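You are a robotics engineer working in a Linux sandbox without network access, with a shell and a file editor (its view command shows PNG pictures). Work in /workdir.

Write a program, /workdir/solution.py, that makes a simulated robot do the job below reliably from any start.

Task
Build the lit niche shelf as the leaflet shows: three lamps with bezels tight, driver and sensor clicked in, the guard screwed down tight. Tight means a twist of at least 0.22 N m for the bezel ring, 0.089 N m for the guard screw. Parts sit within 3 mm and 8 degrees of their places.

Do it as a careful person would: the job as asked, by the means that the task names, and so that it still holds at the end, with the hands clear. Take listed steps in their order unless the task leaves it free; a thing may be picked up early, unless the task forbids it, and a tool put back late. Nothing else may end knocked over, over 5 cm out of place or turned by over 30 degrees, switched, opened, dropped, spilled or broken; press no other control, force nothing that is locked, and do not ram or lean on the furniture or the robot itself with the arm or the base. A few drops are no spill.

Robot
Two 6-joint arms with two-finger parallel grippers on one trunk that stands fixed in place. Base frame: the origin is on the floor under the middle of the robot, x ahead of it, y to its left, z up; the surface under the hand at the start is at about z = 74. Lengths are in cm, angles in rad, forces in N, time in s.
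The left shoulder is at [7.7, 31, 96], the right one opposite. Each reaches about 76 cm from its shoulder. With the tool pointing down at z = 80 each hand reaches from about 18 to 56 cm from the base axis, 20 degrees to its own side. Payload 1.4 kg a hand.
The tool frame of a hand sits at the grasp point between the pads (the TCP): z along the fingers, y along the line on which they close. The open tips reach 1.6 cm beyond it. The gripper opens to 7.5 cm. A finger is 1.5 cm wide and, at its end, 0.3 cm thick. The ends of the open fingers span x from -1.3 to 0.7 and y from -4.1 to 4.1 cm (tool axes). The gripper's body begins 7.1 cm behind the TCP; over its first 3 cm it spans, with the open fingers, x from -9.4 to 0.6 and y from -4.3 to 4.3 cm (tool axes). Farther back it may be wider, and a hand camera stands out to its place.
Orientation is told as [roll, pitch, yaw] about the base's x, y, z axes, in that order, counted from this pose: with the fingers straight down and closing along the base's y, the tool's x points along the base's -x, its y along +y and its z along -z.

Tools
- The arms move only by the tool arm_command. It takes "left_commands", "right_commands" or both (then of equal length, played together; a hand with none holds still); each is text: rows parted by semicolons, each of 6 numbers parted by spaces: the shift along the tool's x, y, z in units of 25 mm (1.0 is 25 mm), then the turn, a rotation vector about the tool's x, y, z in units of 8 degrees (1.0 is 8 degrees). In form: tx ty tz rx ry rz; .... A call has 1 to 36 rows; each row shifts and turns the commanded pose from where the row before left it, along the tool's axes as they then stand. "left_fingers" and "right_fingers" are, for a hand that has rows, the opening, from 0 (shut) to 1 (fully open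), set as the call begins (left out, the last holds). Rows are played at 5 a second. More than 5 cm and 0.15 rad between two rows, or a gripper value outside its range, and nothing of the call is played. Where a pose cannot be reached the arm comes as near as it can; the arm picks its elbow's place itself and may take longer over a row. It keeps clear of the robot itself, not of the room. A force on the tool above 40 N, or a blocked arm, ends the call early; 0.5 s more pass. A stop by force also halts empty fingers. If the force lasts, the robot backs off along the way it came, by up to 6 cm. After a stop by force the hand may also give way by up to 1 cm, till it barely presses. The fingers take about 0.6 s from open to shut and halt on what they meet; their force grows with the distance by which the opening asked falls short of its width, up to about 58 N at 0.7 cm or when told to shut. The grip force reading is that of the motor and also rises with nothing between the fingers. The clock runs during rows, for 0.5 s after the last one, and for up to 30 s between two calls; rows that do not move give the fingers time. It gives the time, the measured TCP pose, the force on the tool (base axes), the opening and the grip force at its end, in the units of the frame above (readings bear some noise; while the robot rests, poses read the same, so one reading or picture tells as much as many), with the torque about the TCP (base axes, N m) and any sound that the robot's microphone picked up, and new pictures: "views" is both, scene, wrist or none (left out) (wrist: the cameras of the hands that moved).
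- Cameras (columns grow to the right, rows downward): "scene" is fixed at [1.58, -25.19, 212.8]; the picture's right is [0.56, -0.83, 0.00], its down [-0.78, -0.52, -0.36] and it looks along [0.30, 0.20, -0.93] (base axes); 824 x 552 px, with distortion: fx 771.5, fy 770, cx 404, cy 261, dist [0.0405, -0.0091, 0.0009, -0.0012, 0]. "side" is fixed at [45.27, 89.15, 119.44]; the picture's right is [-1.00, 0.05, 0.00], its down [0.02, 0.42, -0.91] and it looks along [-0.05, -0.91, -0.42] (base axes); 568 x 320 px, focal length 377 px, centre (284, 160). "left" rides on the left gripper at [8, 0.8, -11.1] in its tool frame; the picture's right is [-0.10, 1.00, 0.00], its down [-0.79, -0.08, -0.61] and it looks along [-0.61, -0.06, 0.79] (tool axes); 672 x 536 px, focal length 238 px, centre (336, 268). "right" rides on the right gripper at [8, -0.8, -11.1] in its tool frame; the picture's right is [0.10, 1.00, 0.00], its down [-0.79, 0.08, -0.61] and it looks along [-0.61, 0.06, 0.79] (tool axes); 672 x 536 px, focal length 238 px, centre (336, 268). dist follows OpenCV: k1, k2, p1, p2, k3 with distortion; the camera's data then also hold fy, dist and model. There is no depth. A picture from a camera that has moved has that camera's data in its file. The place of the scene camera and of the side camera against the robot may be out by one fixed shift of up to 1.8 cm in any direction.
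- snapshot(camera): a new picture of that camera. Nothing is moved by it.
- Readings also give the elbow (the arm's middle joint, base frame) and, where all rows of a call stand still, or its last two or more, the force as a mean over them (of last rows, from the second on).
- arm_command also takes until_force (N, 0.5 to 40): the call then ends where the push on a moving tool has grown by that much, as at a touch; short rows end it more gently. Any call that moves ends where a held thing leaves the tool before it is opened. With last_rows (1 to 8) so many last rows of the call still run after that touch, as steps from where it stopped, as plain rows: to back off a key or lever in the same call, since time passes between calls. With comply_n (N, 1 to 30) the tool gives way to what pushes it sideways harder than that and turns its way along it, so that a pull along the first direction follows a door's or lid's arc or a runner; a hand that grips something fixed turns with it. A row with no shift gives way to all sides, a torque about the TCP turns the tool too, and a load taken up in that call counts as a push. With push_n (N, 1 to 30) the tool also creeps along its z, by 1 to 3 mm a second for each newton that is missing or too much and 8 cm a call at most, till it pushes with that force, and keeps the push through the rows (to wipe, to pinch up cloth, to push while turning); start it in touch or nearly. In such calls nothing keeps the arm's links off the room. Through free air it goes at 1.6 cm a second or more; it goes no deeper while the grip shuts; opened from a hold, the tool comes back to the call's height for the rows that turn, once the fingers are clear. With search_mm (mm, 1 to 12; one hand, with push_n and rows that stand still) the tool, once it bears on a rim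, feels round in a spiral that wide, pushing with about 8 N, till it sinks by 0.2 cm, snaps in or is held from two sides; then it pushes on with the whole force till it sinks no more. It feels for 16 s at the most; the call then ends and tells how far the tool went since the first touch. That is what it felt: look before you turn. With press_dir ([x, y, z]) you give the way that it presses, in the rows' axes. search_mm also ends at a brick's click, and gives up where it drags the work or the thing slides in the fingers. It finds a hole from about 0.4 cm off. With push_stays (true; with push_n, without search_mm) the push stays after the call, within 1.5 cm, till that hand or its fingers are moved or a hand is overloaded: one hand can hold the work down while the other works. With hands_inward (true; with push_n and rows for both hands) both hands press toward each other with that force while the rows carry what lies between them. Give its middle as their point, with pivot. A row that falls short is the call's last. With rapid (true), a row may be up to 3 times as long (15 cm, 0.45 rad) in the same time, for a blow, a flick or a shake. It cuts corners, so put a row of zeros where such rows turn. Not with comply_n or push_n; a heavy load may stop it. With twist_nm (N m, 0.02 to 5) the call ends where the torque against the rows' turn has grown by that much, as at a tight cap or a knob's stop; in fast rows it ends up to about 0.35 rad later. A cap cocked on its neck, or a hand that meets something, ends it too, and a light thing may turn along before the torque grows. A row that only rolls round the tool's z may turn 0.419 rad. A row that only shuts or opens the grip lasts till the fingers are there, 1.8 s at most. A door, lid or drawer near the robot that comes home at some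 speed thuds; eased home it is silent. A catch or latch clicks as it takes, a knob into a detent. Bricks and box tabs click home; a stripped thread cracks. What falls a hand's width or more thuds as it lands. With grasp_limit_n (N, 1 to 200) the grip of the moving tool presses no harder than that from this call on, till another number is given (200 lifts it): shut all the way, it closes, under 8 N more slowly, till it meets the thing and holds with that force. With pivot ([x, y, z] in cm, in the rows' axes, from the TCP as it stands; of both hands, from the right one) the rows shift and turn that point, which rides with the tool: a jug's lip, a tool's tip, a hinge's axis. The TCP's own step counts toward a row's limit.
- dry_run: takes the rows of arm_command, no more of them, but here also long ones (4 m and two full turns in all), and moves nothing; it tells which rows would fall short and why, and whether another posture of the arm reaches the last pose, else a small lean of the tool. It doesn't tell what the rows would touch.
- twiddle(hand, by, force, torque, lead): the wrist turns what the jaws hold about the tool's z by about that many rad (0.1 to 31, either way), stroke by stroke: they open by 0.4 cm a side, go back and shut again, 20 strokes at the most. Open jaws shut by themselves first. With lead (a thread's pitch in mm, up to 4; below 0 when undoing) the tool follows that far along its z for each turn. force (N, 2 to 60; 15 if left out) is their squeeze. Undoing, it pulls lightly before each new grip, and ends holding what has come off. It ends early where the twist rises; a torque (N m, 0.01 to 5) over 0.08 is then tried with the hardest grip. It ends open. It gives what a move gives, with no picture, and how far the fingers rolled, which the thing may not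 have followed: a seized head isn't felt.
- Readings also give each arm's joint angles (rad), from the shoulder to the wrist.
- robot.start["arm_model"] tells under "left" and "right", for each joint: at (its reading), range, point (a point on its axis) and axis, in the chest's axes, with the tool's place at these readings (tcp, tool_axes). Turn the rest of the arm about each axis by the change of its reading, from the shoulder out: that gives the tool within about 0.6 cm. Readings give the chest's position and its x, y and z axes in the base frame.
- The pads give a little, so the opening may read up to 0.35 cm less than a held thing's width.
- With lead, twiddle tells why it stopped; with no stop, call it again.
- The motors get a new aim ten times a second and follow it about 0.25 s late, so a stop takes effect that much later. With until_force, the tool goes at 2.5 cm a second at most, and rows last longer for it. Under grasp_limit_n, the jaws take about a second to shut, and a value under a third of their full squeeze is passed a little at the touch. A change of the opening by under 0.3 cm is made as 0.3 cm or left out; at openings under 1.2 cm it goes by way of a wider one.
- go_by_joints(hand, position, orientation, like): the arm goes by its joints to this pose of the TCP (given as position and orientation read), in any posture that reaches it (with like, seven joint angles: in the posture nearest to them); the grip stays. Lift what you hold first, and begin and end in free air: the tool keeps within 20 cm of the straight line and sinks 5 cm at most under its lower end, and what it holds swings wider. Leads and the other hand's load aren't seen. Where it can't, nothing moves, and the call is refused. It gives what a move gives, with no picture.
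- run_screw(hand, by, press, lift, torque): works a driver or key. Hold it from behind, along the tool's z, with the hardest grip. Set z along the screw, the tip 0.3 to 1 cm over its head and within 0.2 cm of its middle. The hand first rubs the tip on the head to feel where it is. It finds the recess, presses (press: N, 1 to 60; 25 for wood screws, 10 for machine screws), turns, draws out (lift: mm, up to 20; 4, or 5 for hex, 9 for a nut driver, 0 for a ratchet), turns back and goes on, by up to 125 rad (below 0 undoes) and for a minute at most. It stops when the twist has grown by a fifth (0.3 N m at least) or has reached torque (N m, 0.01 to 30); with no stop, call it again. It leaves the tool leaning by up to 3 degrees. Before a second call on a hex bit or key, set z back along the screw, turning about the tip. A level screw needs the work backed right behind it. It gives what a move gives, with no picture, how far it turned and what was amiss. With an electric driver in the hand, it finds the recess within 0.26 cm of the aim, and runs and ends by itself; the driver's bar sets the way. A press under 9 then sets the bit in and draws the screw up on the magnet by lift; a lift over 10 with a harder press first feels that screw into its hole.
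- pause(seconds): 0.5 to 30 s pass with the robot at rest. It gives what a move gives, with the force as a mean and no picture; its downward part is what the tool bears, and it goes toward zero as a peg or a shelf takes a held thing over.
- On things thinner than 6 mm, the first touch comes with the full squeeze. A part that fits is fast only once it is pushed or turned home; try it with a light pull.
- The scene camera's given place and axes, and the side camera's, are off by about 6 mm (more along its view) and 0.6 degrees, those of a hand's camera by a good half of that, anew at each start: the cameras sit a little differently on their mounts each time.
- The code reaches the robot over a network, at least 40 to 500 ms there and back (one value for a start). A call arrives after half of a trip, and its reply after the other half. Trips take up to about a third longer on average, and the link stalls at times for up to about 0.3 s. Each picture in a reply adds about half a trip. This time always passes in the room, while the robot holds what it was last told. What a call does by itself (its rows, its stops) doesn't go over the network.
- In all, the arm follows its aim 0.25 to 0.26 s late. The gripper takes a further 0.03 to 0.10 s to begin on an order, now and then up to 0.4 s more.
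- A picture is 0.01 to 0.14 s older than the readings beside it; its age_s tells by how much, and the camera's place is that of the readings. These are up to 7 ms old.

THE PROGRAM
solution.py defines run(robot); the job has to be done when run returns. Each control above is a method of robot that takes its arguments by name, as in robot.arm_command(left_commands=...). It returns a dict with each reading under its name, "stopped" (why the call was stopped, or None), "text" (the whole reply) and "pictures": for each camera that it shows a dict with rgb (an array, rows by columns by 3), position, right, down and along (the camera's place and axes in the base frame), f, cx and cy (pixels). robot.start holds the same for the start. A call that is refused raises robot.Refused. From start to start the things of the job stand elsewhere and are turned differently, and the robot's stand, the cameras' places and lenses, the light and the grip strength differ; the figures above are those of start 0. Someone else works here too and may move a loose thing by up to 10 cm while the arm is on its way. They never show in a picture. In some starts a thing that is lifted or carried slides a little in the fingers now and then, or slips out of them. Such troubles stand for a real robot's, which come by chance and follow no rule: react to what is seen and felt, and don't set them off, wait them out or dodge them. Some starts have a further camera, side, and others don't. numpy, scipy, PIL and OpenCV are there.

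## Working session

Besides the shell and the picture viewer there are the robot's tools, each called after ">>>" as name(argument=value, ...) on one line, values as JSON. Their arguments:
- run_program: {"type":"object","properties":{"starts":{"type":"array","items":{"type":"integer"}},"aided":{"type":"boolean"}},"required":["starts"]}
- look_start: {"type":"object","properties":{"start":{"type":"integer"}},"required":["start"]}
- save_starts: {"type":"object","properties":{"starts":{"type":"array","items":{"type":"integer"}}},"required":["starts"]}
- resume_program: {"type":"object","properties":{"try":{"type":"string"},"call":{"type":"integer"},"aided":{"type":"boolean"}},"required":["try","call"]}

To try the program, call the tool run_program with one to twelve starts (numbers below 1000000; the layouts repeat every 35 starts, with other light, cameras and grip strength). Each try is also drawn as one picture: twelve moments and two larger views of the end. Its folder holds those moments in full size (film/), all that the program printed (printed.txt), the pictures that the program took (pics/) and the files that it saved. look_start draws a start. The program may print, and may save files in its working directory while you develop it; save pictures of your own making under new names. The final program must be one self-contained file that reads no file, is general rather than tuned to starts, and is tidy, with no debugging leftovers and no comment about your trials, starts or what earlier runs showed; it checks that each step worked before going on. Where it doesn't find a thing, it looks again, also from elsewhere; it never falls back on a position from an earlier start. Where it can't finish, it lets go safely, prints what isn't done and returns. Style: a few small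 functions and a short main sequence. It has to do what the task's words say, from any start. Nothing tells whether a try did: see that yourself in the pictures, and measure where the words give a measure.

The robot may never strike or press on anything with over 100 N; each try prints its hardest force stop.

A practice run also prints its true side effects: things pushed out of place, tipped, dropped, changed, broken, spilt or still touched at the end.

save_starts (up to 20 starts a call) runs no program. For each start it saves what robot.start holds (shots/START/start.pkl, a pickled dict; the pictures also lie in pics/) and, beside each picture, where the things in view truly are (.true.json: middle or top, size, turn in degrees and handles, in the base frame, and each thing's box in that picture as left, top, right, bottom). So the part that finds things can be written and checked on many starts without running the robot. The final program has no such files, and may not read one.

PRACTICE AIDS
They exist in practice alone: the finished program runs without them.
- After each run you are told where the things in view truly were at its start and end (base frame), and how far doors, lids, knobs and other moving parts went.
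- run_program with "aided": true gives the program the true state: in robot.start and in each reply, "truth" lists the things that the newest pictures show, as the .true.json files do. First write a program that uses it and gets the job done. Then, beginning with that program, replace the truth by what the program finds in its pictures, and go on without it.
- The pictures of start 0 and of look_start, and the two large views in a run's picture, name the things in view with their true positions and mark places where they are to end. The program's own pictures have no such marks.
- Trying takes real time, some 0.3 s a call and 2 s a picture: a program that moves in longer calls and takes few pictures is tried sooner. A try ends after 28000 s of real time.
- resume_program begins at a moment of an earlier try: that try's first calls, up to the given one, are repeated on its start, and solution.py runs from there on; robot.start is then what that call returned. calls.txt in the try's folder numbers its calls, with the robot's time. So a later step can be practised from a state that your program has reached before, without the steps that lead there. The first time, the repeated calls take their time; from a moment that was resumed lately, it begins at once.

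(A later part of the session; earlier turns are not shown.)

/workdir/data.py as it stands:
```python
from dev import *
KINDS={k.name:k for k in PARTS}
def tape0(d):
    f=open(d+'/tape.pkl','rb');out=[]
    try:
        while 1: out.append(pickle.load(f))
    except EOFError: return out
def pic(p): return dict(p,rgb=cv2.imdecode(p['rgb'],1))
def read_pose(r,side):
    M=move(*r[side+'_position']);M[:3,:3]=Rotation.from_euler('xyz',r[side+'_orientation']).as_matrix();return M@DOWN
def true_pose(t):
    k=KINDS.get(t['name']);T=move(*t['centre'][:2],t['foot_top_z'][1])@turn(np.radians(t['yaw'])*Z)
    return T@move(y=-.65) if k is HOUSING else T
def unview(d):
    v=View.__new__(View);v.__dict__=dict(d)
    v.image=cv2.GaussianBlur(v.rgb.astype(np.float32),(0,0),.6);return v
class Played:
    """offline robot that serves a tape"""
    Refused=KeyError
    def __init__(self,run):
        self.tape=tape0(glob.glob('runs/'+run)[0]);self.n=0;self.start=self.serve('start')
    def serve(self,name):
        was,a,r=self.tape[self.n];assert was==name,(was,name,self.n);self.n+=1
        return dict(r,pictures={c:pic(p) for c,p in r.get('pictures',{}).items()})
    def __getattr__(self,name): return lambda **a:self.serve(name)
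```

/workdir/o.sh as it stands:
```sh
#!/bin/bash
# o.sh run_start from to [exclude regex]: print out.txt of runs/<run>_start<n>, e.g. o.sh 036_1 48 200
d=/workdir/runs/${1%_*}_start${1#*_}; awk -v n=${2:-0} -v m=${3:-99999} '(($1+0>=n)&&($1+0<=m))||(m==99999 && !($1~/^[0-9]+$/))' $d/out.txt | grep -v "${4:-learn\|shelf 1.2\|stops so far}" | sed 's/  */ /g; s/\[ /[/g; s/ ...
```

```bash
cd /workdir && cat t108.py && cat debug.py | head -90
```

```text
# every release of a module in a housing: its true state before, and what came of it
from data import *
import sys,glob,re,os
out=[]
for run in sorted(glob.glob('runs/04[1-6]_start*')+glob.glob('runs/03[6-9]_start*')):
    if not os.path.exists(run+'/tape.pkl') or 'light module' not in open(run+'/out.txt').read(): continue
    try: tp=tape0(run)
    except Exception: continue
    def state(i,side):
        r=tp[i][2]; P=read_pose(r,side)[:3,3]
        def near(name):
            ts=[t for t in r.get('truth') or [] if t['name']==name]; return min(ts,key=lambda t:norm(np.array(t['centre'])[:2]-P[:2])) if ts else None
        m,h=near('light module'),near('lamp housing')
        if not m or not h: return None
        y=np.radians(h['yaw']); c=np.array(h['centre'])-0.65*np.array([-np.sin(y),np.cos(y),0])
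        return 10*(np.array(m['centre'])-c),m['tilt'],(m['yaw']-h['yaw']+90)%180-90,c,P[2]-m['centre'][2],r[side+'_contact_force'][2]
    for i in range(5,len(tp)-2):
        n,a,r=tp[i]
        for side in SIDES:
            if abs(a.get(side+'_fingers',0)*7.5-5.8)<0.02 and side+'_width' in tp[i-1][2] and abs(tp[i-1][2][side+'_width']-4.07)<0.1:
                b,c=state(i-2,side),state(i+1,side)
                if b and c and norm(b[0][:2])<10 and b[0][2]<25:
                    pop=norm(b[3]-c[3])>0.25 or c[1]>5
                    out.append((round(b[0][2]),b[1],pop,f"{run[5:].replace('start','')}:{i} {b[0][:2].round()} yaw{b[2]:.0f} hand{b[4]:.2f} F{b[5]:.0f}"))
for z in sorted({o[0] for o in out}):
    sel=[o for o in out if o[0]==z]; print('z',z,'n',len(sel),'tilts',[o[1] for o in sel],'pops',[o[3] for o in sel if o[2]])
for o in out:
    if o[0]==12: print(o)


# ---- development only
import os, pickle, time, traceback
np.set_printoptions(precision=1, suppress=True, linewidth=200)
_out = open('out.txt', 'w'); _n = [0]; _calls = [0]; QUIET = set(); REPLAY = None; RIG = []; LAST = [0]; LIMIT = [4500]; SIDE = [False]
def say(*a): print(f'{_calls[0]:4d}', *a, file=_out, flush=True)
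class suppress(suppress):
    def __exit__(self, kind, error, tb):
        if kind: LAST[0] = error if isinstance(error, Trouble) else ''.join(traceback.format_exception(error))
        return super().__exit__(kind, error, tb)
def keep(name, obj):
    _n[0] += 1
    pickle.dump(obj, open(f'k{_n[0]:03d}_{name}.pkl', 'wb'))
def trace(what, *a):
    if what == 'send':
        r = a[0].reply
        extra = [l for l in r['text'].split('\n') if not l.startswith(('left_', 'right_', 'chest', 'time_s', 'stops so far')) and 'joints allow' not in l]
        if extra: say('   !', r['time_s'], a[0].side, extra)
    elif what == 'picture':
        name, arm, view, part = a
        d = dict(view.__dict__, image=None, rgb=cv2.imencode('.png', view.rgb, [cv2.IMWRITE_PNG_COMPRESSION, 1])[1], free=cv2.imencode('.png', view.free.astype(np.uint8))[1])
        pickle.dump(dict(view=d, hand=arm.pose, width=arm.width, side=arm.side, kind=part.kind.name, pose=part.pose, truth=arm.reply.get('truth'), shelf=RIG[0].shelf), open(f'p{_calls[0]:04d}_{name}_{part.kind.name.split()[-1]}.pkl', 'wb'))
    elif what in QUIET: pass
    elif what == 'rig': RIG.append(a[0])
    elif what == 'side':
        arm, T, way, go = a
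        if go and SIDE[0]:
            p0 = arm.pose[:3, 3]
            arm.send([arm.aim_at(move(*way * s) @ T) for s in (.25, .5, .75, 1.0)], rest=1)
            say('   side', np.array([(arm.pose[:3, 3] - p0) @ way * 10, (arm.pose[2, 3] - p0[2]) * 10]))
            arm.send([arm.aim_at(move(*way * s) @ T) for s in (.5, 0)], rest=1)
    elif what.startswith('TROUBLE') and not isinstance(a[0], Trouble): say('   TROUBLE Error', traceback.format_exc())
    else: say('  ', what, *a)
class Tape:
    def __init__(self, robot):
        self.robot, self.file, self.old = robot, open('tape.pkl', 'wb'), []
        self.Refused = getattr(robot, 'Refused', Exception)
        if REPLAY:
            f = open(REPLAY[0] + '/tape.pkl', 'rb')
            try:
                while len(self.old) <= REPLAY[1]: self.old.append(pickle.load(f))
            except EOFError: pass
        self.start = self.serve('start', {})
    def serve(self, name, args):
        if self.old:
            was, old_args, reply = self.old.pop(0)
            assert was == name, (was, name, _calls[0])
            pickle.dump((was, old_args, reply), self.file); self.file.flush()
            for cam, p in reply.get('pictures', {}).items():
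                p['rgb'] = cv2.imdecode(p['rgb'], 1)
            return reply
        reply = self.robot.start if name == 'start' else getattr(self.robot, name)(**args)
        light = dict(reply, pictures={c: dict(p, rgb=cv2.imencode('.png', p['rgb'], [cv2.IMWRITE_PNG_COMPRESSION, 1])[1]) for c, p in reply.get('pictures', {}).items()})
        pickle.dump((name, args, light), self.file); self.file.flush()
        return reply
    def __getattr__(self, name):
        def call(**args):
            reply = self.serve(name, args); _calls[0] += 1
            if reply.get('time_s', 0) > LIMIT[0]: raise KeyError('time limit')
            return reply
        return call
```

```bash
cd /workdir && ./o.sh 047_16 96 118; echo ....; ./o.sh 047_16 178 285
```

```text
 96 track light module 0.9 [-0. -0. -0.] tilt 0.0
 96 check light module [-0.5 0.1 0.] -0.293166435849912 [-0. -0. 0.2]
 96 ===== cycle 1 old 243
 96 plan light module [27.8 5.8 78.9] tilt 0.0 left direct 0.2 best 0.2 take 0.1 hand tilt 0.0 None
 98 track light module 0.9 [-0. 0. 0.] tilt 0.0
 99 rehearse [0. -1. 1.8 -0.1 0.1 -0.1]
 100 rehearse [-0.2 -0.1 -0.3 0. -0.3 0.5]
 101 track light module 0.91 [0. -0.1 -0.1] tilt 0.0
 102 lowered [-0.6 0.3 0.3 0.2 0.1 0.1]
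 104 shut 4.8 29.9
 104 TROUBLE the fingers did not get the light module
 110 scene shelf 0.8089430894308943
 110 ===== cycle 2 new 269
 113 examine light module left [27.8 5.8 77.6] 0.86 [0.1 0.1 0.1] tilt 0.0
 116 track light module 0.9 [-0. -0. -0.] tilt 0.0
 116 check light module [-0.4 0. 0.] -0.30271091999736655 [0. 0. 0.7]
 116 ===== cycle 3 new 284
 116 plan light module [27.9 5.8 78.9] tilt 0.0 right direct 0.3 best 0.3 take 0.1 hand tilt 0.0 None
....
 178 track light module 0.89 [0. -0. -0.1] tilt 0.0
 178 check light module [0.3 -0.2 0.] -0.5155458335570984 [0.1 -0. -0.1]
 178 ===== cycle 7 old 416
 178 plan light module [27.8 5.9 78.9] tilt 0.0 left direct 0.4 best 0.4 take 0.2 hand tilt 0.0 None
 180 track light module 0.93 [-0.1 -0.1 -0.] tilt 0.0
 181 rehearse [1.9 -0.6 2.2 -0.6 0. -0.1]
 182 rehearse [0.7 0.9 -0.5 0.1 0.2 0.2]
 183 track light module 0.89 [0. 0. -0.1] tilt 0.0
 184 lowered [-0.1 -1.2 -0.2 0. 0. 0.3]
 186 shut 4.8 29.7
 186 TROUBLE the fingers did not get the light module
 192 scene shelf 0.8008130081300813
 192 ===== cycle 8 new 448
 195 examine light module left [38.3 44.8 76.1] 1.0 [-0.5 0.8 -0.] tilt 18.0
 195 plan light module [37.8 45.2 77.2] tilt 18.0 left direct 1.4 best 1.4 take 0.7 hand tilt 14.0 None
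 197 track light module 0.98 [0.1 -0. -0.1] tilt 19.0
 198 rehearse [-0.2 0.5 0.9 0. -0.1 -0.]
 199 track light module 0.89 [0.1 -0. -0.1] tilt 18.0
 200 lowered [1.2 -0.2 1.6 -0.1 -0.3 -0.]
 202 shut 4.1 25.7
 205 load False 0.76 56 [-1.1 -0.3 -0.4 -0.3 -0.2 -0.]
 206 rehearse [1.2 -0.9 1.5 -0.2 0.1 0.]
 207 rehearse [0.6 -0.7 1.3 -0.4 -0. 0.]
 208 rehearse [0.4 -1. 1.3 -0.4 -0. 0.]
 209 ! 491.0 left ['stopped in row 1 (left hand): the force on the tool passed its limit at 40 N (the readings are from after the stop); the commanded pose is now the mea
 209 TROUBLE the left arm was stopped: stopped in row 1 (left hand): the force on the tool passed its limit at 40 N (the readings are from after the stop); the commanded 
 220 scene shelf 0.8008130081300813
 223 examine light module left [44.1 30. 75.9] 1.0 [0.3 0.4 0.1] tilt 18.0
 226 track lamp housing 0.79 [-0.1 0.1 0.2] tilt 0.0
 226 check lamp housing [0. 0.1 0.] 1.9920167095131092 [-0. -0.3 0.2]
 226 plan light module [44.7 30.2 77.2] tilt 18.0 left direct 1.6 best 1.6 take 0.9 hand tilt 14.0 None
 228 track light module 0.99 [-0.1 -0.1 -0.] tilt 18.0
 229 rehearse [0.4 0.2 2.5 -0.5 -0.4 0.1]
 230 rehearse [-0.2 0.7 0.5 0.3 0. 0.1]
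 231 track light module 0.98 [-0. 0.1 0.1] tilt 18.0
 232 lowered [-0.6 -0.7 0.5 -0.1 0.1 0.]
 234 shut 4.1 26.8
 238 load False 0.89 66 [1. -0.1 -0.2 -0.1 -0. 0.]
 239 rehearse [2.4 -2. 3.7 -0.6 -0.1 0.1]
 240 rehearse [1.5 -1.7 3.2 -0.6 -0.3 -0.]
 241 rehearse [1.3 -0.9 2.9 -0.3 -0.6 -0.2]
 242 load False 0.92 67 [0.2 -0. -0.2 -0. 0.1 -0.]
 243 off seat [4.9 -3.2 22.8] [1.7 -0.6 0.]
 245 load False 0.88 65 [-0.1 -0. 0. 0.1 0.2 -0.1]
 245 off seat [6.5 -4. 23.6] [2.6 -0. -0.4]
 246 rehearse [3.1 -3.4 4.4 -0.5 -1.2 -0.2]
 247 rehearse [-0.7 0.5 4.3 -0.2 0.1 -0.1]
 248 rehearse [-0.2 -0.1 4.5 -0.2 0.1 -0.1]
 249 load False 0.95 69 [0.1 -0. -0.2 0.1 0.1 0.]
 250 off seat [0.2 2. 22.9] [0.9 -0. 0.3]
 252 load False 0.96 70 [-0. 0. -0.1 0.1 0.1 0.]
 252 off seat [1.8 0.2 23.9] [1.8 0.1 -0.3]
 253 rehearse [0.1 0.8 4.7 0.1 -0.3 0.]
 254 rehearse [0.6 -0.7 4.9 -0.1 -0.2 -0.1]
 255 rehearse [0.8 -0.9 5. -0.2 -0.3 0.1]
 256 load False 0.92 67 [0. 0. -0.1 -0. 0.1 -0.1]
 257 off seat [1.1 1.8 23.1] [0.8 -0.1 0.3]
 259 load False 0.95 69 [0. -0. -0.2 0. 0. 0.]
 259 off seat [3.2 0.2 24.1] [1.8 0.2 -0.2]
 260 rehearse [-0.7 -0.5 5. -0.1 -0.5 0.2]
 261 rehearse [0. -0.7 5.3 -0.1 -0.2 0.]
 262 rehearse [0.8 -1.3 5.2 -0.3 -0.5 0.]
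 263 load False 0.9 66 [0.1 0.1 -0.2 0.1 -0. -0.1]
 264 off seat [-2. 1.5 23.3] [1.1 0. 0.5]
 266 load False 0.96 70 [0.1 -0. -0.2 -0.1 0. -0.]
 266 off seat [0.4 0.1 24.4] [1.6 0.1 -0.2]
 267 rehearse [-1.1 -1.5 5.3 0.1 -0.3 -0.1]
 268 rehearse [0.2 -0.7 5.5 -0.2 -0.1 -0.1]
 269 rehearse [0.4 0.5 5.4 -0.1 -0.4 0.1]
 270 load False 0.92 67 [0.1 0. -0.1 0.1 0. -0.]
 271 off seat [1.2 -0.3 23.2] [1. -0.1 0.5]
 273 load False 0.93 69 [-0.1 0. 0. 0.1 0.1 -0.]
 273 off seat [2. -2.1 24.5] [1.8 0. -0.2]
 274 rehearse [1.1 -1.1 5.7 -0.3 -0.3 -0.2]
 275 rehearse [-0.4 0. 5.3 -0.4 -0.2 0.4]
 276 rehearse [0.1 0.4 5.4 -0.2 -0.3 0.3]
 277 load False 0.89 65 [-0. -0. -0.1 0.1 0. 0.]
 278 off seat [-0.6 0.9 23.5] [1.2 -0.3 0.5]
 280 load False 0.92 67 [-0. -0. 0. 0.1 0.1 -0.]
 280 off seat [0.8 -0.2 24.4] [2.4 0.1 -0.1]
 280 TROUBLE the light module does not go in
```

```bash
cd /workdir && cat src/g_parts*; cat src/f_rig*
```

```text
# ---------------------------------------------------------------- parts in the hands' pictures

def leanings(most):
    """Upright, and leaning to all sides by up to this angle."""
    rings = np.linspace(0, most, round(most / 0.27) + 1)[1:]
    return [move()] + [turn(t * np.array([np.cos(a), np.sin(a), 0])) for t in rings for a in np.arange(8) * PI / 4]


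def levelled(T):
    """The pose with its z upright, or straight down if it is nearer to that."""
    return swung(T, np.cross(T[:3, 2] * np.sign(T[2, 2]), Z))


def across(view, T, reach, step):
    """The pose, shifted over a grid that faces the camera."""
    return view.pose @ shifted(inv(view.pose) @ T, span(reach, step), span(reach, step))


def best_of(view, kind, poses, blur=1.5):
    poses = np.array(poses)
    edges = kind.edges(carry(inv(poses[len(poses) // 2]), view.eye))
    return poses[np.argmax(edge_scores(view, edges, poses, blur))]


def refit(view, kind, T, shift=0.5):
    """The fit of a part that lies near this pose; level, unless the picture speaks against it."""
    lean, twist, scale = 0.02 + kind.leans / 3, 0.2 if kind.ways else 1e-4, 0.05 if kind.lying else 0.003
    fit = Fit(view, kind.edges, T, [shift] * 3 + [lean, lean, twist], (4, 3, 2, 2), scale=scale)
    if abs(fit.pose[2, 2]) < (0.996 if kind is MODULE else 0.975):
        return fit
    flat = Fit(view, kind.edges, levelled(fit.pose), [shift] * 3 + [0.006, 0.006, twist], (3, 2, 2), scale=scale)
    return flat if flat.score > 0.85 * fit.score else fit


def usual_turns(kind):
    if any(kind.half):
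        return [turn((a + b) * Z) @ turn(c * Y) for a in (0, PI) for b in span(0.1, 0.1) for c in span(0.25, 0.25)]
    return leanings(kind.leans) + [kind.resting(turn(PI * Y), -kind.height * Z)] * (kind is SENSOR)


def module_marks(view, T):
    """Whether the picture shows copper where a module in this pose has its pins, or yellow in the middle of its face."""
    points = np.vstack([0 * Z] + [arc(z * Z, radius, Z, 32)[:, :3] for z in (-1.95, -2.2) for radius in (0.9, 1.1)])
    red, green, blue = np.log(sample(view.image, view.project(carry(T, points))) + 8).T
    copper = (red - green)[1:]
    return copper.max() > max(np.percentile(copper, 70) + 0.15, 0.33) or (carry(inv(T), view.eye)[2] > 0 and green[0] > blue[0] + 1)


def spot_upset_module(view, foot):
    """Score and pose of the best fit of a module that lies on its face or stands on its rim near a point of a surface."""
    starts = []
    for R in [turn(PI * Y)] + MODULE.on_side(24, PI / 2):
        poses = shifted(MODULE.resting(R, foot), span(2.6, 0.2), span(2.6, 0.2))
        scores = edge_scores(view, module_edges(carry(inv(poses[len(poses) // 2]), view.eye))[::2], poses, 2.0)
        starts.append((scores.max(), poses[np.argmax(scores)]))
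    fits = [Fit(view, module_edges, T, [0.5, 0.5, 0.05, 0.02, 0.02, 0.15], (4, 3, 2, 2), axes=move(), scale=0.02)
            for _, T in sorted(starts, key=lambda each: -each[0])[:8]]
    return max(((fit.share * module_marks(view, fit.pose), fit.pose) for fit in fits), key=lambda each: each[0])


def search_part(view, kind, near, reach=2.0):
    """The best fit of a part within reach of a pose."""
    near, starts = move(*near[:3, 3]) @ turn(yaw_of(near) * Z), []
    for R in usual_turns(kind):
        poses = shifted(near @ R, span(reach, 0.2), span(reach, 0.2), span(1, 1))
        scores = edge_scores(view, kind.edges(carry(inv(near @ R), view.eye))[::2], poses, 2.0)
        starts.append((scores.max(), poses[np.argmax(scores)]))
    fits = []
    for _, T in sorted(starts, key=lambda each: -each[0])[:5]:
        T = refit(view, kind, T).pose
        if kind.ways and not any(kind.half):
            poses = [T @ turn(a * Z) for a in np.arange(0, 2 * PI / kind.ways, 0.08)]
            T = max(poses, key=lambda T: edge_scores(view, kind.edges(carry(inv(T), view.eye)), T, 1.0))
        fits.append(refit(view, kind, T))
    return max(fits, key=lambda fit: fit.score)


def paint_sensor(view, T, middle):
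    """How blue the sensor looks round this pixel. Its stem is white; its cap mirrors the ceiling or the table."""
    ring, eye, image = arc(0 * Z, 1, Z, 24)[:, :3], carry(inv(T), view.eye), np.zeros((400, 400), np.uint8)
    sight = (T[:3, 3] - view.eye) / norm(T[:3, 3] - view.eye)
    for radius, top, bottom in [(0.8, -1.0, -2.2), (1.08, 0, -1.0)][::1 if eye[2] > -1 else -1]:
        upper, lower = radius * ring + top * Z, radius * ring + bottom * Z
        faces = [(np.array([upper[k], lower[k], lower[k - 1], upper[k - 1]]), ring[k] + ring[k - 1]) for k in range(24)]
        for corners, out in faces + [(upper, Z), (lower, -Z)] + [(0.375 * ring, Z)] * (top == 0):
            normal = T[:3, :3] @ out / norm(out)
            up = normal[2] + 0.3 if top else (sight - 2 * (sight @ normal) * normal)[2]
            blue = 250 if norm(corners[0]) < 0.5 else np.interp(up, [-0.4, 0.8], [20, 95 if top else 115])
            if (eye - corners[0]) @ out > 0:
                cv2.fillConvexPoly(image, (4 * (view.project(carry(T, corners)) - middle + 50)).astype(np.int32), blue)
    return cv2.GaussianBlur(cv2.resize(image, (100, 100), interpolation=cv2.INTER_AREA).astype(np.float32), (0, 0), 1)


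def match_sensor(view, poses, reach):
    """Score and pose of the best match of the sensor on its side, within reach of one of these poses."""
    blue, matches = np.log((view.image[..., 2] + 8) / (view.image[..., 0] + 8)), []
    blue[view.free == 0] = np.median(blue[view.free > 0])
    for T in poses:
        middle, pixel = view.project(carry(T, -1.1 * Z)), max(carry(inv(view.pose), T[:3, 3])[2], 5) / view.focal[0]
        painted, n = paint_sensor(view, T, middle), round(reach / pixel)
        near = cv2.dilate((painted > 5).astype(np.uint8), np.ones((11, 11)))
        patch = cv2.getRectSubPix(blue, (100 + 2 * n,) * 2, np.clip(middle, 0, np.array(blue.shape[::-1]) - 1).tolist())
        scores = cv2.matchTemplate(patch, painted, cv2.TM_CCOEFF_NORMED, mask=near)
        _, score, _, at = cv2.minMaxLoc(np.where(abs(scores) < 1, scores, 0))
        matches.append((score, move(*view.pose[:3, :2] @ (np.array(at) - n) * pixel) @ T))
    return max(matches, key=lambda match: match[0])


def track_sensor(view, T, reach, yaws):
    """The same near one pose, turned by any of these angles and in both of the ways in which it comes to lie."""
    turns = [turn((yaw_of(T) + a) * Z) @ turn(tilt * Y) for a in yaws for tilt in (1.29, PI / 2)]
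    return match_sensor(view, [move(*carry(T, -1.1 * Z)) @ R @ move(z=1.1) for R in turns], reach)


def spot_sensor(view, foot):
    """The same near a point of a surface."""
    _, T = match_sensor(view, [SENSOR.resting(R, foot) for R in SENSOR.on_side(16)], 2.0)
    return track_sensor(view, move(*on_level(view, T[:3, 3], foot[2] + 1.1) - T[:3, 3]) @ T, 0.6, span(PI, PI / 20))


def blank_shelf(rig, view):
    """Mask what belongs on the shelf; gives the pixels of the guard's tabs, on which a screw may lie."""
    fit, tabs = rig.find_shelf(view, 1.2, 0.03), np.zeros_like(view.free)
    shelf = fit.pose if fit.share > 0.45 else rig.shelf
    for mark in SHELF_MARKS:
        view.hide(carry(shelf, corners(*mark)), 1)
    for part in rig.fitted:
        outline = carry(raised(part.pose, 0 if part.fast else part.kind.short), part.kind.outline())
        view.hide(carry(shelf, np.maximum(outline, [-np.inf, -np.inf, 0])), 1)
    for hole in SCREW_HOLES * (not rig.wanted(GUARD)):
        hull = view.hull(carry(shelf, corners(POCKET + 0.95 * (hole - POCKET) + 0.1 * Z, 1.27, 0.97)))
        cv2.fillConvexPoly(tabs, hull, 1)
        cv2.polylines(view.free, [hull], True, 0, 3)
    return tabs * view.free > 0


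def metal(rig, view, point):
    """How much each pixel differs from what is around it as bare steel does, in spots as small as a screw at this point."""
    tabs = gap(rig.shelf, SHELF.half, point) < 3 and blank_shelf(rig, view)
    if norm(point[:2] - carry(rig.trays[1], SENSOR_CUP)[:2]) < 8:
        view.hide(carry(rig.trays[1], arc(SENSOR_CUP, 1.2, Z, 16)[:, :3]), 1)
    rgb, plain = view.rgb.copy(), (view.free > 0) & ~np.asarray(tabs)
    rgb[~plain] = np.median(rgb[plain], 0)
    over_wood = np.log((view.rgb + np.float32(8)) / (cv2.medianBlur(rgb, 41) + np.float32(8)))
    bluer, lighter = over_wood[..., 2] - over_wood[..., 0], over_wood[..., 1]
    shine = np.clip(np.maximum(bluer / 0.2, (abs(lighter + 0.1) - 0.3) / 0.5 + 5 * np.minimum(bluer, 0)), 0, 1)
    if np.any(tabs):
        light = np.log(view.rgb[tabs, 1] + 8.0)
        shine[tabs] = np.interp(light - np.percentile(light, 60), [-0.9, -0.6, 0.08, 0.3], [1, 0, 0, 1])
    solid = cv2.GaussianBlur(shine, (0, 0), 1) * view.free > 0.62
    _, spots, boxes, _ = cv2.connectedComponentsWithStats(solid.astype(np.uint8))
    large = norm(boxes[:, 2:4]) > 3.8 * view.focal[0] / carry(inv(view.pose), point)[2]
    return shine * view.free * (cv2.dilate((large[spots] & solid).astype(np.uint8), np.ones((5, 5))) == 0)


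def match_head(view, T, reach):
    """Score and pose of the best match of a screw's head, which is bright when seen from straight above."""
    poses, view = across(view, T, reach, 0.05), copy(view)
    pixels = view.project(carry_all(poses, np.vstack([arc(-0.1 * Z, r, Z, 16)[:, :3] for r in (0.32, 0.52)])))
    ring, around = np.split(np.log(sample(view.image, pixels)[..., 1:].mean(-1) + 15), 2, -1)
    scores = np.sort(np.clip(ring - around, -1, 1), -1)[:, :12].mean(-1)
    view.free = np.ones_like(view.free)
    return scores.max(), Fit(view, SCREW.edges, poses[np.argmax(scores)], [0.1, 0.1] + [1e-4] * 4, (2, 2), scale=0.05).pose


def match_screw(view, shine, poses):
    """Score and pose of the best match of a screw's outline among these poses, which are all turned alike."""
    T, mask = poses[len(poses) // 2], np.zeros((64, 64), np.uint8)
    middle, outline = view.project(carry(T, -0.6 * Z)), SCREW.outline()
    if T[2, 2] > 0.99:
        outline[:, 2] = np.maximum(outline[:, 2], -1.25)
    for points in np.split(carry(T, outline), 2):
        hull = cv2.convexHull((16 * (view.project(points) - middle + 32)).astype(np.int32))
        cv2.fillConvexPoly(mask, hull, 255, cv2.LINE_AA, 4)
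    away = cv2.distanceTransform((mask < 70).astype(np.uint8), cv2.DIST_L2, 3)
    offsets = np.argwhere(away < 4.5)[:, ::-1] - 32
    inside, sector = away[away < 4.5] == 0, (np.arctan2(*offsets.T) % (2 * PI) // (PI / 3))
    zones = np.array([inside] + [~inside & (sector == k) for k in range(6)], np.float32).T
    pixels = view.project(carry_all(poses, -0.6 * Z[None])) + offsets
    free = sample(view.free, pixels)
    means = (sample(shine, pixels) * free) @ zones / np.maximum(free @ zones, 0.5 * zones.sum(0) + 1e-6)
    scores = means[:, 0] - 0.7 * means[:, 1:].mean(1) - 0.4 * means[:, 1:].max(1)
    return scores.max(), poses[np.argmax(scores)]


def spot_screw(rig, view, foot, reach):
    """Scores and poses of a screw that stands or lies near this point of a surface, one for each way it may be turned."""
    shine, grid = metal(rig, view, foot), span(reach, 0.12)
    standing = [move(), turn(PI * Y)]
    rough = [match_screw(view, shine, shifted(SCREW.resting(R, foot), grid, grid)) for R in standing + SCREW.on_side(12)]
    middle = Part(SCREW, max(rough, key=lambda match: match[0])[1]).middle
    matches = [match_screw(view, shine, across(view, SCREW.resting(R, np.r_[middle[:2], foot[2]]), 0.6, 0.06))
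               for R in standing + SCREW.on_side(36)]
    head = match_head(view, SCREW.resting(move(), foot), reach)
    return [head if head[0] > 0.55 else matches[0]] + matches[1:]


def settle(rig, part, eye):
    """Add a line of sight to a small part, and put the part where these lines meet what it rests on."""
    part.sightings.append((eye, part.pose[:3, 3].copy()))
    ways = [(point - eye) / norm(point - eye) for eye, point in part.sightings]
    rows = np.vstack([(np.eye(3) - np.outer(way, way)) / 0.04 for way in ways])
    wanted = np.concatenate([block @ point for block, (_, point) in zip(np.split(rows, len(ways)), part.sightings)])
    rest, options = part.pose[2, 3] - carry(part.pose, part.kind.outline())[:, 2].min(), []
    for level, spread in ((TABLE, 0.15), (TRAY_TOP, 0.15), (SHELF_TOP, 0.15), (part.pose[2, 3] - rest, 1.0)):
        A, b = np.r_[rows, [Z / spread]], np.r_[wanted, (level + rest) / spread]
        point = np.linalg.lstsq(A, b, rcond=None)[0]
        odd = 4 * (rig.surface(point + part.middle - part.pose[:3, 3]) != level) + 4 * spread
        options.append((norm(A @ point - b) ** 2 + odd, point))
    trace("settle", part.kind.name, np.array([o[0] for o in options]), min(options, key=lambda option: option[0])[1])
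    part.pose[:3, 3] = min(options, key=lambda option: option[0])[1]


def track(rig, view, part, reach):
    """The pose of a part that should lie within reach of where it was."""
    kind = part.kind
    if kind is SCREW:
        score, T = match_head(view, part.pose, reach)
        if score < 0.55 or part.pose[2, 2] < 0.9:
            score, T = match_screw(view, metal(rig, view, part.middle), across(view, part.pose, reach, 0.04))
        good = score > 0.25
    elif kind is SENSOR and part.lies:
        score, T = track_sensor(view, part.pose, reach, span(0.24, 0.06))
        good = score > 0.6
    else:
        fit = refit(view, kind, best_of(view, kind, across(view, part.pose, reach, 0.1)))
        score, T, good = fit.share, fit.pose, fit.share > 0.55
    trace("track", kind.name, round(score, 2), (T - part.pose)[:3, 3], "tilt", np.degrees(tilt_of(T)).round())
    if not good:
        raise Trouble(f"the {kind.name} is not where it was")
    return T


def track_load(view, hand, load):
    """How a part sits in the fingers, between which it may have slid or tipped."""
    kind, pads, before = load.kind, move(z=1.3), hand @ load.pose
    if kind is SCREW:
        score, T = match_head(view, before, 0.6)
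        trace("load", round(score, 2), (inv(hand) @ T - load.pose)[:3, 3] * 10)
        if score < 0.3:
            raise Trouble("the guard screw has moved in the fingers")
        return inv(hand) @ T
    axes, twist, scale = move(), 0.1 if kind.ways and not any(kind.half) else 0.02, 0.05 if kind.lying else 0.006
    axes[:3, :3] = np.c_[np.cross(hand[:3, 1], before[:3, 2]), hand[:3, 1], before[:3, 2]]
    tips = kind is not DIFFUSER     # its plain rim doesn't tell its tilt
    moved = best_of(view, kind, [hand @ move(x, 0, z) @ pads @ turn(a * Y) @ inv(pads) @ load.pose
                                 for x in span(0.9, 0.15) for z in span(0.6, 0.2) for a in span(0.36 * tips, 0.09)])
    still, slid = (Fit(view, kind.edges, T, [0.3, 0.06, deep, roll, tip, twist], (3, 2, 2), axes=axes, scale=scale)
                   for T, deep, roll, tip in ((before, 0.06, 0.012, 0.04 if any(kind.half) else 0.008), (moved, 0.15, 0.05, 0.02 + 0.08 * tips)))
    sight = (view.eye - before[:3, 3]) / norm(view.eye - before[:3, 3])
    mirrored = not any(kind.half) and slid.pose[:3, 2] @ before[:3, 2] < (slid.pose[:3, 2] @ sight) * (before[:3, 2] @ sight)
    fit = slid if slid.score > 1.1 * still.score + 3 and slid.share > 0.55 and not mirrored else still
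    trace("load", fit is slid, round(fit.share, 2), fit.count, step_of(inv(pads) @ inv(hand) @ fit.pose @ inv(load.pose) @ pads) * [10, 10, 10, 57, 57, 57])
    if fit.share < 0.45 and tips:
        raise Trouble(f"the {kind.name} has moved in the fingers")
    return inv(hand) @ fit.pose if fit.share > 0.45 else load.pose


# ---------------------------------------------------------------- both arms and what is known of the table

PATIENCE = 5400     # s on the robot's clock, after which nothing is tried again


class Rig:
    """The arms, the shelf and the parts. A Kalman filter over the arms' errors and the shelf's place
    ties the arms and the cameras together."""

    def __init__(self, robot):
        self.robot = robot
        self.arms = [Arm(robot, side) for side in SIDES]
        self.state = np.r_[USUAL_ERRORS, USUAL_ERRORS, 0, 0, 0]
        self.doubt = block_diag(*[arm.first_doubt() for arm in self.arms], np.eye(3))
        self.scene_shift = np.zeros(3)
        self.fitted = []        # parts on the shelf, with their poses in its frame
        self.loose = []         # what the scene camera takes for parts, the likeliest first
        self.strays = []        # parts that were let go somewhere and should be looked for there first
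        self.misses = []        # poses of the tool at which a grasp has failed
        self.corners = []       # places beside which a tray has been pushed away
        self.troubles = 0       # how often the present step has gone wrong
        self.edge = self.trays = self.clutter = self.bare = None

    @property
    def shelf(self):
        return move(*self.state[-3:-1], SHELF_TOP) @ turn(self.state[-1] * Z)

    @property
    def late(self):
        return max(arm.reply["time_s"] for arm in self.arms) > PATIENCE

    def put_shelf(self, T, shift, angle):
        self.state[-3:] = *T[:2, 3], yaw_of(T)
        self.doubt[-3:], self.doubt[:, -3:] = 0, 0
        self.doubt[-3:, -3:] = np.diag([shift, shift, angle]) ** 2

    def set_state(self, state):
        self.state = state
        for arm, errors in zip(self.arms, state[:-3].reshape(2, -1)):
            arm.set_errors(errors)

    def learn(self, arm, seen, vagueness):
        """Take in that this arm's camera sees the shelf at the pose `seen`."""
        relative, before = inv(arm.pose) @ seen, self.state
        noise = (vagueness * np.diag([0.08, 0.08, 0.08, 0.004, 0.004, 0.002])) ** 2
        self.doubt += np.diag(([0.001] * 6 + [0.04] * 3 + [0] * 2) * 2 + [0.1, 0.1, 0.005]) ** 2

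        def miss(state):
            self.set_state(state)
            return step_of(relative @ inv(self.shelf) @ arm.pose)

        state = before
        for _ in range(2):
            r = miss(state)
            H = np.array([(r - miss(state + 1e-5 * e)) / 1e-5 for e in np.eye(len(state))]).T
            gain = self.doubt @ H.T @ np.linalg.inv(H @ self.doubt @ H.T + noise)
            state = before + gain @ (r + H @ (state - before))
        self.doubt = self.doubt - gain @ H @ self.doubt
        trace("learn", arm.side, miss(before) * [10, 10, 10, 57, 57, 57], miss(state) * [10, 10, 10, 57, 57, 57])
        self.set_state(state)

    def shelf_edges(self, eye):
        """The edges of the shelf and of the parts on it, as far as they are in sight."""
        edges = SHELF_EDGES
        for part in self.fitted:
            if part.kind is not SCREW:
                edges = unhidden(edges, eye, part.pose, part.kind.half, part.kind.radius + 0.15)
                edges = np.r_[edges, placed(part.pose, part.kind.edges(carry(inv(part.pose), eye)))]
        return edges

    def find_shelf(self, view, reach, angle):
        """The shelf as this picture shows it, searched within this many cm and rad of where it was."""
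        step = max(0.12, reach / 14)
        poses = np.concatenate([shifted(self.shelf @ turn(a * Z), span(reach, step), span(reach, step))
                                for a in span(angle, 0.03)])
        scores = edge_scores(view, self.shelf_edges(carry(inv(self.shelf), view.eye))[::3], poses, 1.5 + reach / 3)
        spread = [reach / 3] * 3 + [angle / 3] * 3
        fits = [Fit(view, self.shelf_edges, self.shelf, spread, (8, 6, 4, 3, 2, 2) if reach > 1.5 else (4, 3, 2), poses[k])
                for k in np.argsort(-scores)[:1 + 5 * (reach > 1.5)]]
        return max(fits, key=lambda fit: fit.score)

    def sight_shelf(self, arm, view, covered=None):
        """Learn from this picture of the arm's camera; gives the shelf's pose as that picture shows it."""
        view, covered = copy(view), Part(arm.load.kind, arm.pose @ arm.load.pose) if arm.load else covered
        if covered:
            view.free = view.free.copy()
            view.hide(carry(covered.pose, covered.kind.outline()), 4)
        for reach, angle, share, count in ((1.2, 0.03, 0.45, 35), (3, 0.12, 0.55, 60)):
            fit = self.find_shelf(view, reach, angle)
            trace("shelf", reach, fit.count, round(fit.share, 2))
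            if fit.share > share and fit.count > count:
                relative = inv(arm.pose) @ fit.pose
                if norm((fit.pose - self.shelf)[:2, 3]) > 0.7 and self.trays:
                    self.put_shelf(fit.pose, 0.5, 0.03)
                self.learn(arm, fit.pose, max(1, 140 / fit.count))
                return arm.pose @ relative
        raise Trouble("the shelf is not where it was")

    def nearest(self, point):
        return min(self.arms, key=lambda arm: norm(point[:2] - arm.shoulder))

    def use(self, arm):
        """Have the other arm stand aside."""
        for other in self.arms:
            if other is not arm:
                other.park()
        return arm

    def scene(self):
        self.use(None)
        view = View(self.robot.snapshot(camera="scene")["pictures"]["scene"])
        view.pose[:3, 3] += self.scene_shift
        for arm in self.arms:
            for points in arm.outline():
                view.hide(points)
        return Scene(view)

    def study_shelf(self, swings=(0.0, -0.7, 0.7)):
        for arm in self.arms:
            for swing in swings:
                self.use(arm).travel(arm.viewpoint(self.shelf[:3, 3], swing * arm.sign, 8), width=OPEN)
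                self.sight_shelf(arm, arm.look())

    def calibrate(self):
        """Find the shelf and the table, and learn the arms' and the cameras' errors."""
        for arm in self.arms:
            arm.calibrate_camera(self.robot.start["pictures"][arm.side])
        scene = self.scene()
        seen, edge = scene.shelf(self.shelf_edges), scene.table_edge()
        self.put_shelf(seen, 1.5, 0.015)
        self.study_shelf()
        self.scene_shift = (self.shelf - seen)[:3, 3]
        self.edge, *self.trays = [move(*self.scene_shift) @ T for T in [edge] + scene.trays(edge, seen)]

    def refind_shelf(self):
        seen = self.scene().shelf(self.shelf_edges, self.shelf)
        if norm(step_of(inv(self.shelf) @ seen) * [1, 1, 0, 0, 0, 15]) > 1.2:
            self.put_shelf(seen, 1.0, 0.02)
            self.study_shelf()

    def wanted(self, kind):
        return len(kind.seats) - sum(part.kind is kind for part in self.fitted)

    def seated(self, kind, seat):
        return next((part for part in self.fitted if part.kind is kind and part.distance(seat[:3, 3]) == 0), None)

    def missed(self, part):
        """How often the hands have failed where this part lies."""
        return sum(part.distance(T[:3, 3]) < 1.5 for T in self.misses)

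    def on_shelf(self):
        return [Part(SHELF, self.shelf)] + [Part(part.kind, self.shelf @ part.pose) for part in self.fitted]

    def surface(self, point):
        """The height of what lies under a point: shelf, tray or table."""
        if gap(self.shelf, SHELF.half, point) == 0:
            return SHELF_TOP
        return TRAY_TOP if any(gap(T, TRAY, point) < 0.3 for T in self.trays) else TABLE

    def sweep(self):
        """The table as the hands' cameras show it from above."""
        for arm in self.arms:
            for x, y in ((10, 18), (32, 18), (32, 42), (10, 42)):
                self.use(arm).travel(arm.viewpoint(carry(self.edge, [x, y * arm.sign, 0]), 0, 14), width=OPEN)
                yield Scene(arm.look())

    def survey(self, closely=False):
        """See where the loose parts may be and what else stands on the table."""
        scene, found = self.scene(), []
        shelf, *fitted = self.on_shelf()
        where = (carry(inv(self.edge), level(TABLE))[..., 0] > 0.5) & (FROM_SHOULDER < 77)
        for part in fitted:
            where &= part.distance(GRID) > 0.8
        for each in self.sweep() if closely else [scene]:
            for kind in filter(self.wanted, PARTS):
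                spots = each.spots(kind, self.wanted(kind) + (12 if kind is SCREW else 2), where)
                if kind.leans and kind is not BEZEL and not closely:    # one that leans may show as just a pale blob
                    blob = [(PALE, 0, 0.7 * kind.radius), (SHADED, kind.radius + 1.2, kind.radius + 1.8)]
                    spots += [(score / 8, T) for score, T in each.spots(kind, 10, where, blob) if score > 0.45]
                for score, T in spots:
                    height = 0.5 if kind is SCREW else kind.height
                    T[:3, 3] = on_level(each.view, T[:3, 3], self.surface(T[:3, 3]) + height)
                    surface = self.surface(T[:3, 3])
                    found.append((score / (3 if surface == SHELF_TOP else 1.5 if surface > TABLE and kind is SCREW else 1), Part(kind, T)))
        self.loose = []
        for _, part in sorted(found, key=lambda each: -each[0]):
            if all(other.kind is not part.kind or other.distance(part.middle) > 0.5 for other in self.loose):
                self.loose.append(part)
        self.clutter = scene.clutter() * where * (shelf.distance(GRID) > 2.5)
        self.bare = where & (likeness(scene.tones, SHADED) > 0.3) & scene.free

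    def likely(self):
        return [part for kind in PARTS for part in [p for p in self.loose if p.kind is kind][:self.wanted(kind)]]
```

```bash
cd /workdir && ./o.sh 047_12 191 275; echo; echo ======17; ./o.sh 047_17 500 546
```

```text
 191 track lamp housing 1.0 [0. 0. 0.1] tilt 0.0
 191 check lamp housing [0.2 -0. 0.] 0.7369141807004098 [0.2 0.2 -0.]
 191 ===== cycle 0 new 474
 196 examine light module left [49.7 37.2 76.1] 0.99 [0. 0.6 -0.1] tilt 18.0
 196 plan light module [49.7 37.4 77.2] tilt 18.0 left direct 0.5 best 0.5 take 0.3 hand tilt 12.0 None
 198 track light module 0.99 [0. -0.2 -0.1] tilt 18.0
 199 rehearse [-0.3 0.3 0.9 -0.2 0. 0.]
 200 track light module 0.97 [0. -0.1 -0.1] tilt 17.0
 201 lowered [1.7 -0.9 2.5 -0.2 -0.4 0.1]
 204 shut 4.09 29.4
 207 load True 0.82 58 [-3. -0.2 -1.2 -0.4 -5.5 0.1]
 208 rehearse [-0. -0.8 1.9 -0.1 -0.1 -0.1]
 209 rehearse [0.5 0.5 -0.1 -0.2 -0. 0.1]
 210 rehearse [-0.2 1.3 -0.8 -0.1 -0. -0.1]
 211 load False 0.73 52 [0.1 -0. -0.1 0.1 0. 0.1]
 212 off seat [0.6 1.1 4.6] [-0.2 -0.1 0.]
 213 load False 0.68 48 [0.1 0. -0.2 0. -0. 0.1]
 213 off seat [-0.2 0.2 5.] [-0.3 -0.1 -0.1]
 217 track light module 0.86 [0.4 -0. 0.5] tilt 17.0
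 217 check light module [7.3 -0.7 0.] 4.717687805202075 [16.7 0.2 -0.6]
 217 TROUBLE the light module does not sit right
 223 scene shelf 0.8089430894308943
 226 examine light module left [41.8 10.3 78.2] 0.94 [0.1 0. 0.1] tilt 17.0
 229 track light module 0.93 [0.4 -0. 0.5] tilt 17.0
 229 check light module [6.4 -1.9 0.] 5.306334216970328 [16.6 -0.6 -0.]
 229 plan light module [42.3 10.3 79.4] tilt 17.0 left direct inf best 20.4 take 0.2 hand tilt 5.0 (array([37.8, 58. , 76.4]), np.float64(0.0))
 231 track light module 0.93 [-0.1 0. -0.] tilt 17.0
 232 rehearse [-0.1 0.4 1.8 -0.3 -0. -0.2]
 233 track light module 0.91 [-0. -0.1 0.] tilt 17.0
 234 lowered [1. -0.4 2.5 -0.1 -0.2 0.2]
 237 shut 4.09 30.0
 248 examine light module left [37.8 58. 74.9] 0.98 [-0. 0.1 0.3] tilt 0.0
 251 track lamp housing 0.85 [-0. 0. 0.2] tilt 0.0
 251 check lamp housing [0.4 -0.3 0.] 1.712493576268912 [-0.1 0.1 -0.2]
 251 plan light module [37.8 58.1 76.5] tilt 0.0 left direct 0.1 best 0.1 take 0.0 hand tilt 0.0 None
 253 track light module 1.0 [-0.1 -0. 0.] tilt 0.0
 254 rehearse [1.2 0.3 1.3 0.1 -0.1 -0.1]
 255 rehearse [-0. 0.6 1.3 -0.2 -0.1 -0.1]
 256 track light module 0.98 [0.1 -0.1 -0.] tilt 0.0
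 257 lowered [0.4 1.8 2.8 0.1 -0.3 0.2]
 260 shut 4.09 29.7
 264 load False 0.87 62 [-3. -0. -0.4 -0.3 -0.2 0.2]
 265 rehearse [-0.1 -0.7 1.5 -0.6 0.2 -0.1]
 266 rehearse [0.6 0.2 1. -0.2 0. 0.1]
 267 rehearse [0.1 1.1 -0.9 0.2 0.2 0.4]
 268 load False 0.92 65 [0.1 0. -0.2 -0.2 -0.1 -0.]
 269 off seat [-0.2 -0.5 4.6] [0.2 -0. 0.]
 270 load False 0.92 65 [0.1 0. -0.2 -0.1 -0.1 0.]
 270 off seat [-0.3 -0.6 4.6] [0.2 0.1 -0.1]
 274 track light module 0.91 [0. -0. -0.1] tilt 0.0
 274 check light module [0.5 0.1 0.] -0.66770366894076 [0. -0.1 -0.3]
 274 ===== cycle 1 old 661
 274 plan light module [41.8 10.3 78.9] tilt 0.0 left direct 0.1 best 0.1 take 0.0 hand tilt 0.0 None

======17
 500 ===== righting 1076
 505 examine light module left [52.5 28.5 77.] 0.32 [-0.9 0. -0.2] tilt 53.0
 509 examine light module right [44.1 -25.2 76.1] 0.61 [0.8 0. 0.9] tilt 90.0
 513 examine light module left [53.3 50.1 75.2] 0.83 [0.3 -0.5 0.4] tilt 31.0
 513 plan light module [53.4 50.2 76.6] tilt 31.0 left direct 3.0 best 3.0 take 1.2 hand tilt 13.0 None
 515 track light module 1.0 [-0.2 0.1 0.1] tilt 34.0
 516 rehearse [1.1 0.7 1.9 0.1 -0.4 0.]
 517 rehearse [-1.6 -0.7 -0.9 -0.3 -0.1 -0.2]
 518 track light module 0.93 [0.1 -0.2 0.] tilt 32.0
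 519 lowered [-0.8 0.7 -0.2 -0.3 0.2 0.4]
 521 shut 4.05 28.6
 524 load False 0.92 68 [3.3 0.1 1.7 0.3 0.3 -0.7]
 525 rehearse [1.3 0.8 0.7 -0.3 0.3 0.4]
 526 rehearse [-0.6 -0.6 0.4 -0.2 -0. 0.1]
 527 rehearse [-0.5 -0.9 0.5 -0.3 0.1 -0.3]
 528 load False 0.93 69 [-0.3 -0. 0.4 0.1 0.2 0.2]
 529 off seat [0.3 -0.3 3.6] [-0.1 0. 0.1]
 530 load False 0.97 72 [-0.1 -0. 0.1 0. 0.1 0.1]
 530 off seat [0.4 -0.3 3.4] [-0.1 0. 0.2]
 534 track light module 0.98 [-0. -0.1 -0.1] tilt 9.0
 534 check light module [-0.3 -0.3 0.] -0.8783997215083161 [-4.2 7.9 1.4]
 534 TROUBLE the light module does not sit right
 540 scene shelf 0.8543689320388349
 543 examine light module left [38. 4.6 78.] 0.91 [0.1 -0.1 -0.3] tilt 0.0
 546 track light module 0.9 [-0. -0.1 0.] tilt 0.0
 546 check light module [-0.4 -0.7 0.] 0.17156126826790796 [0.1 -0.2 0.4]
 546 ## righted 1194
```

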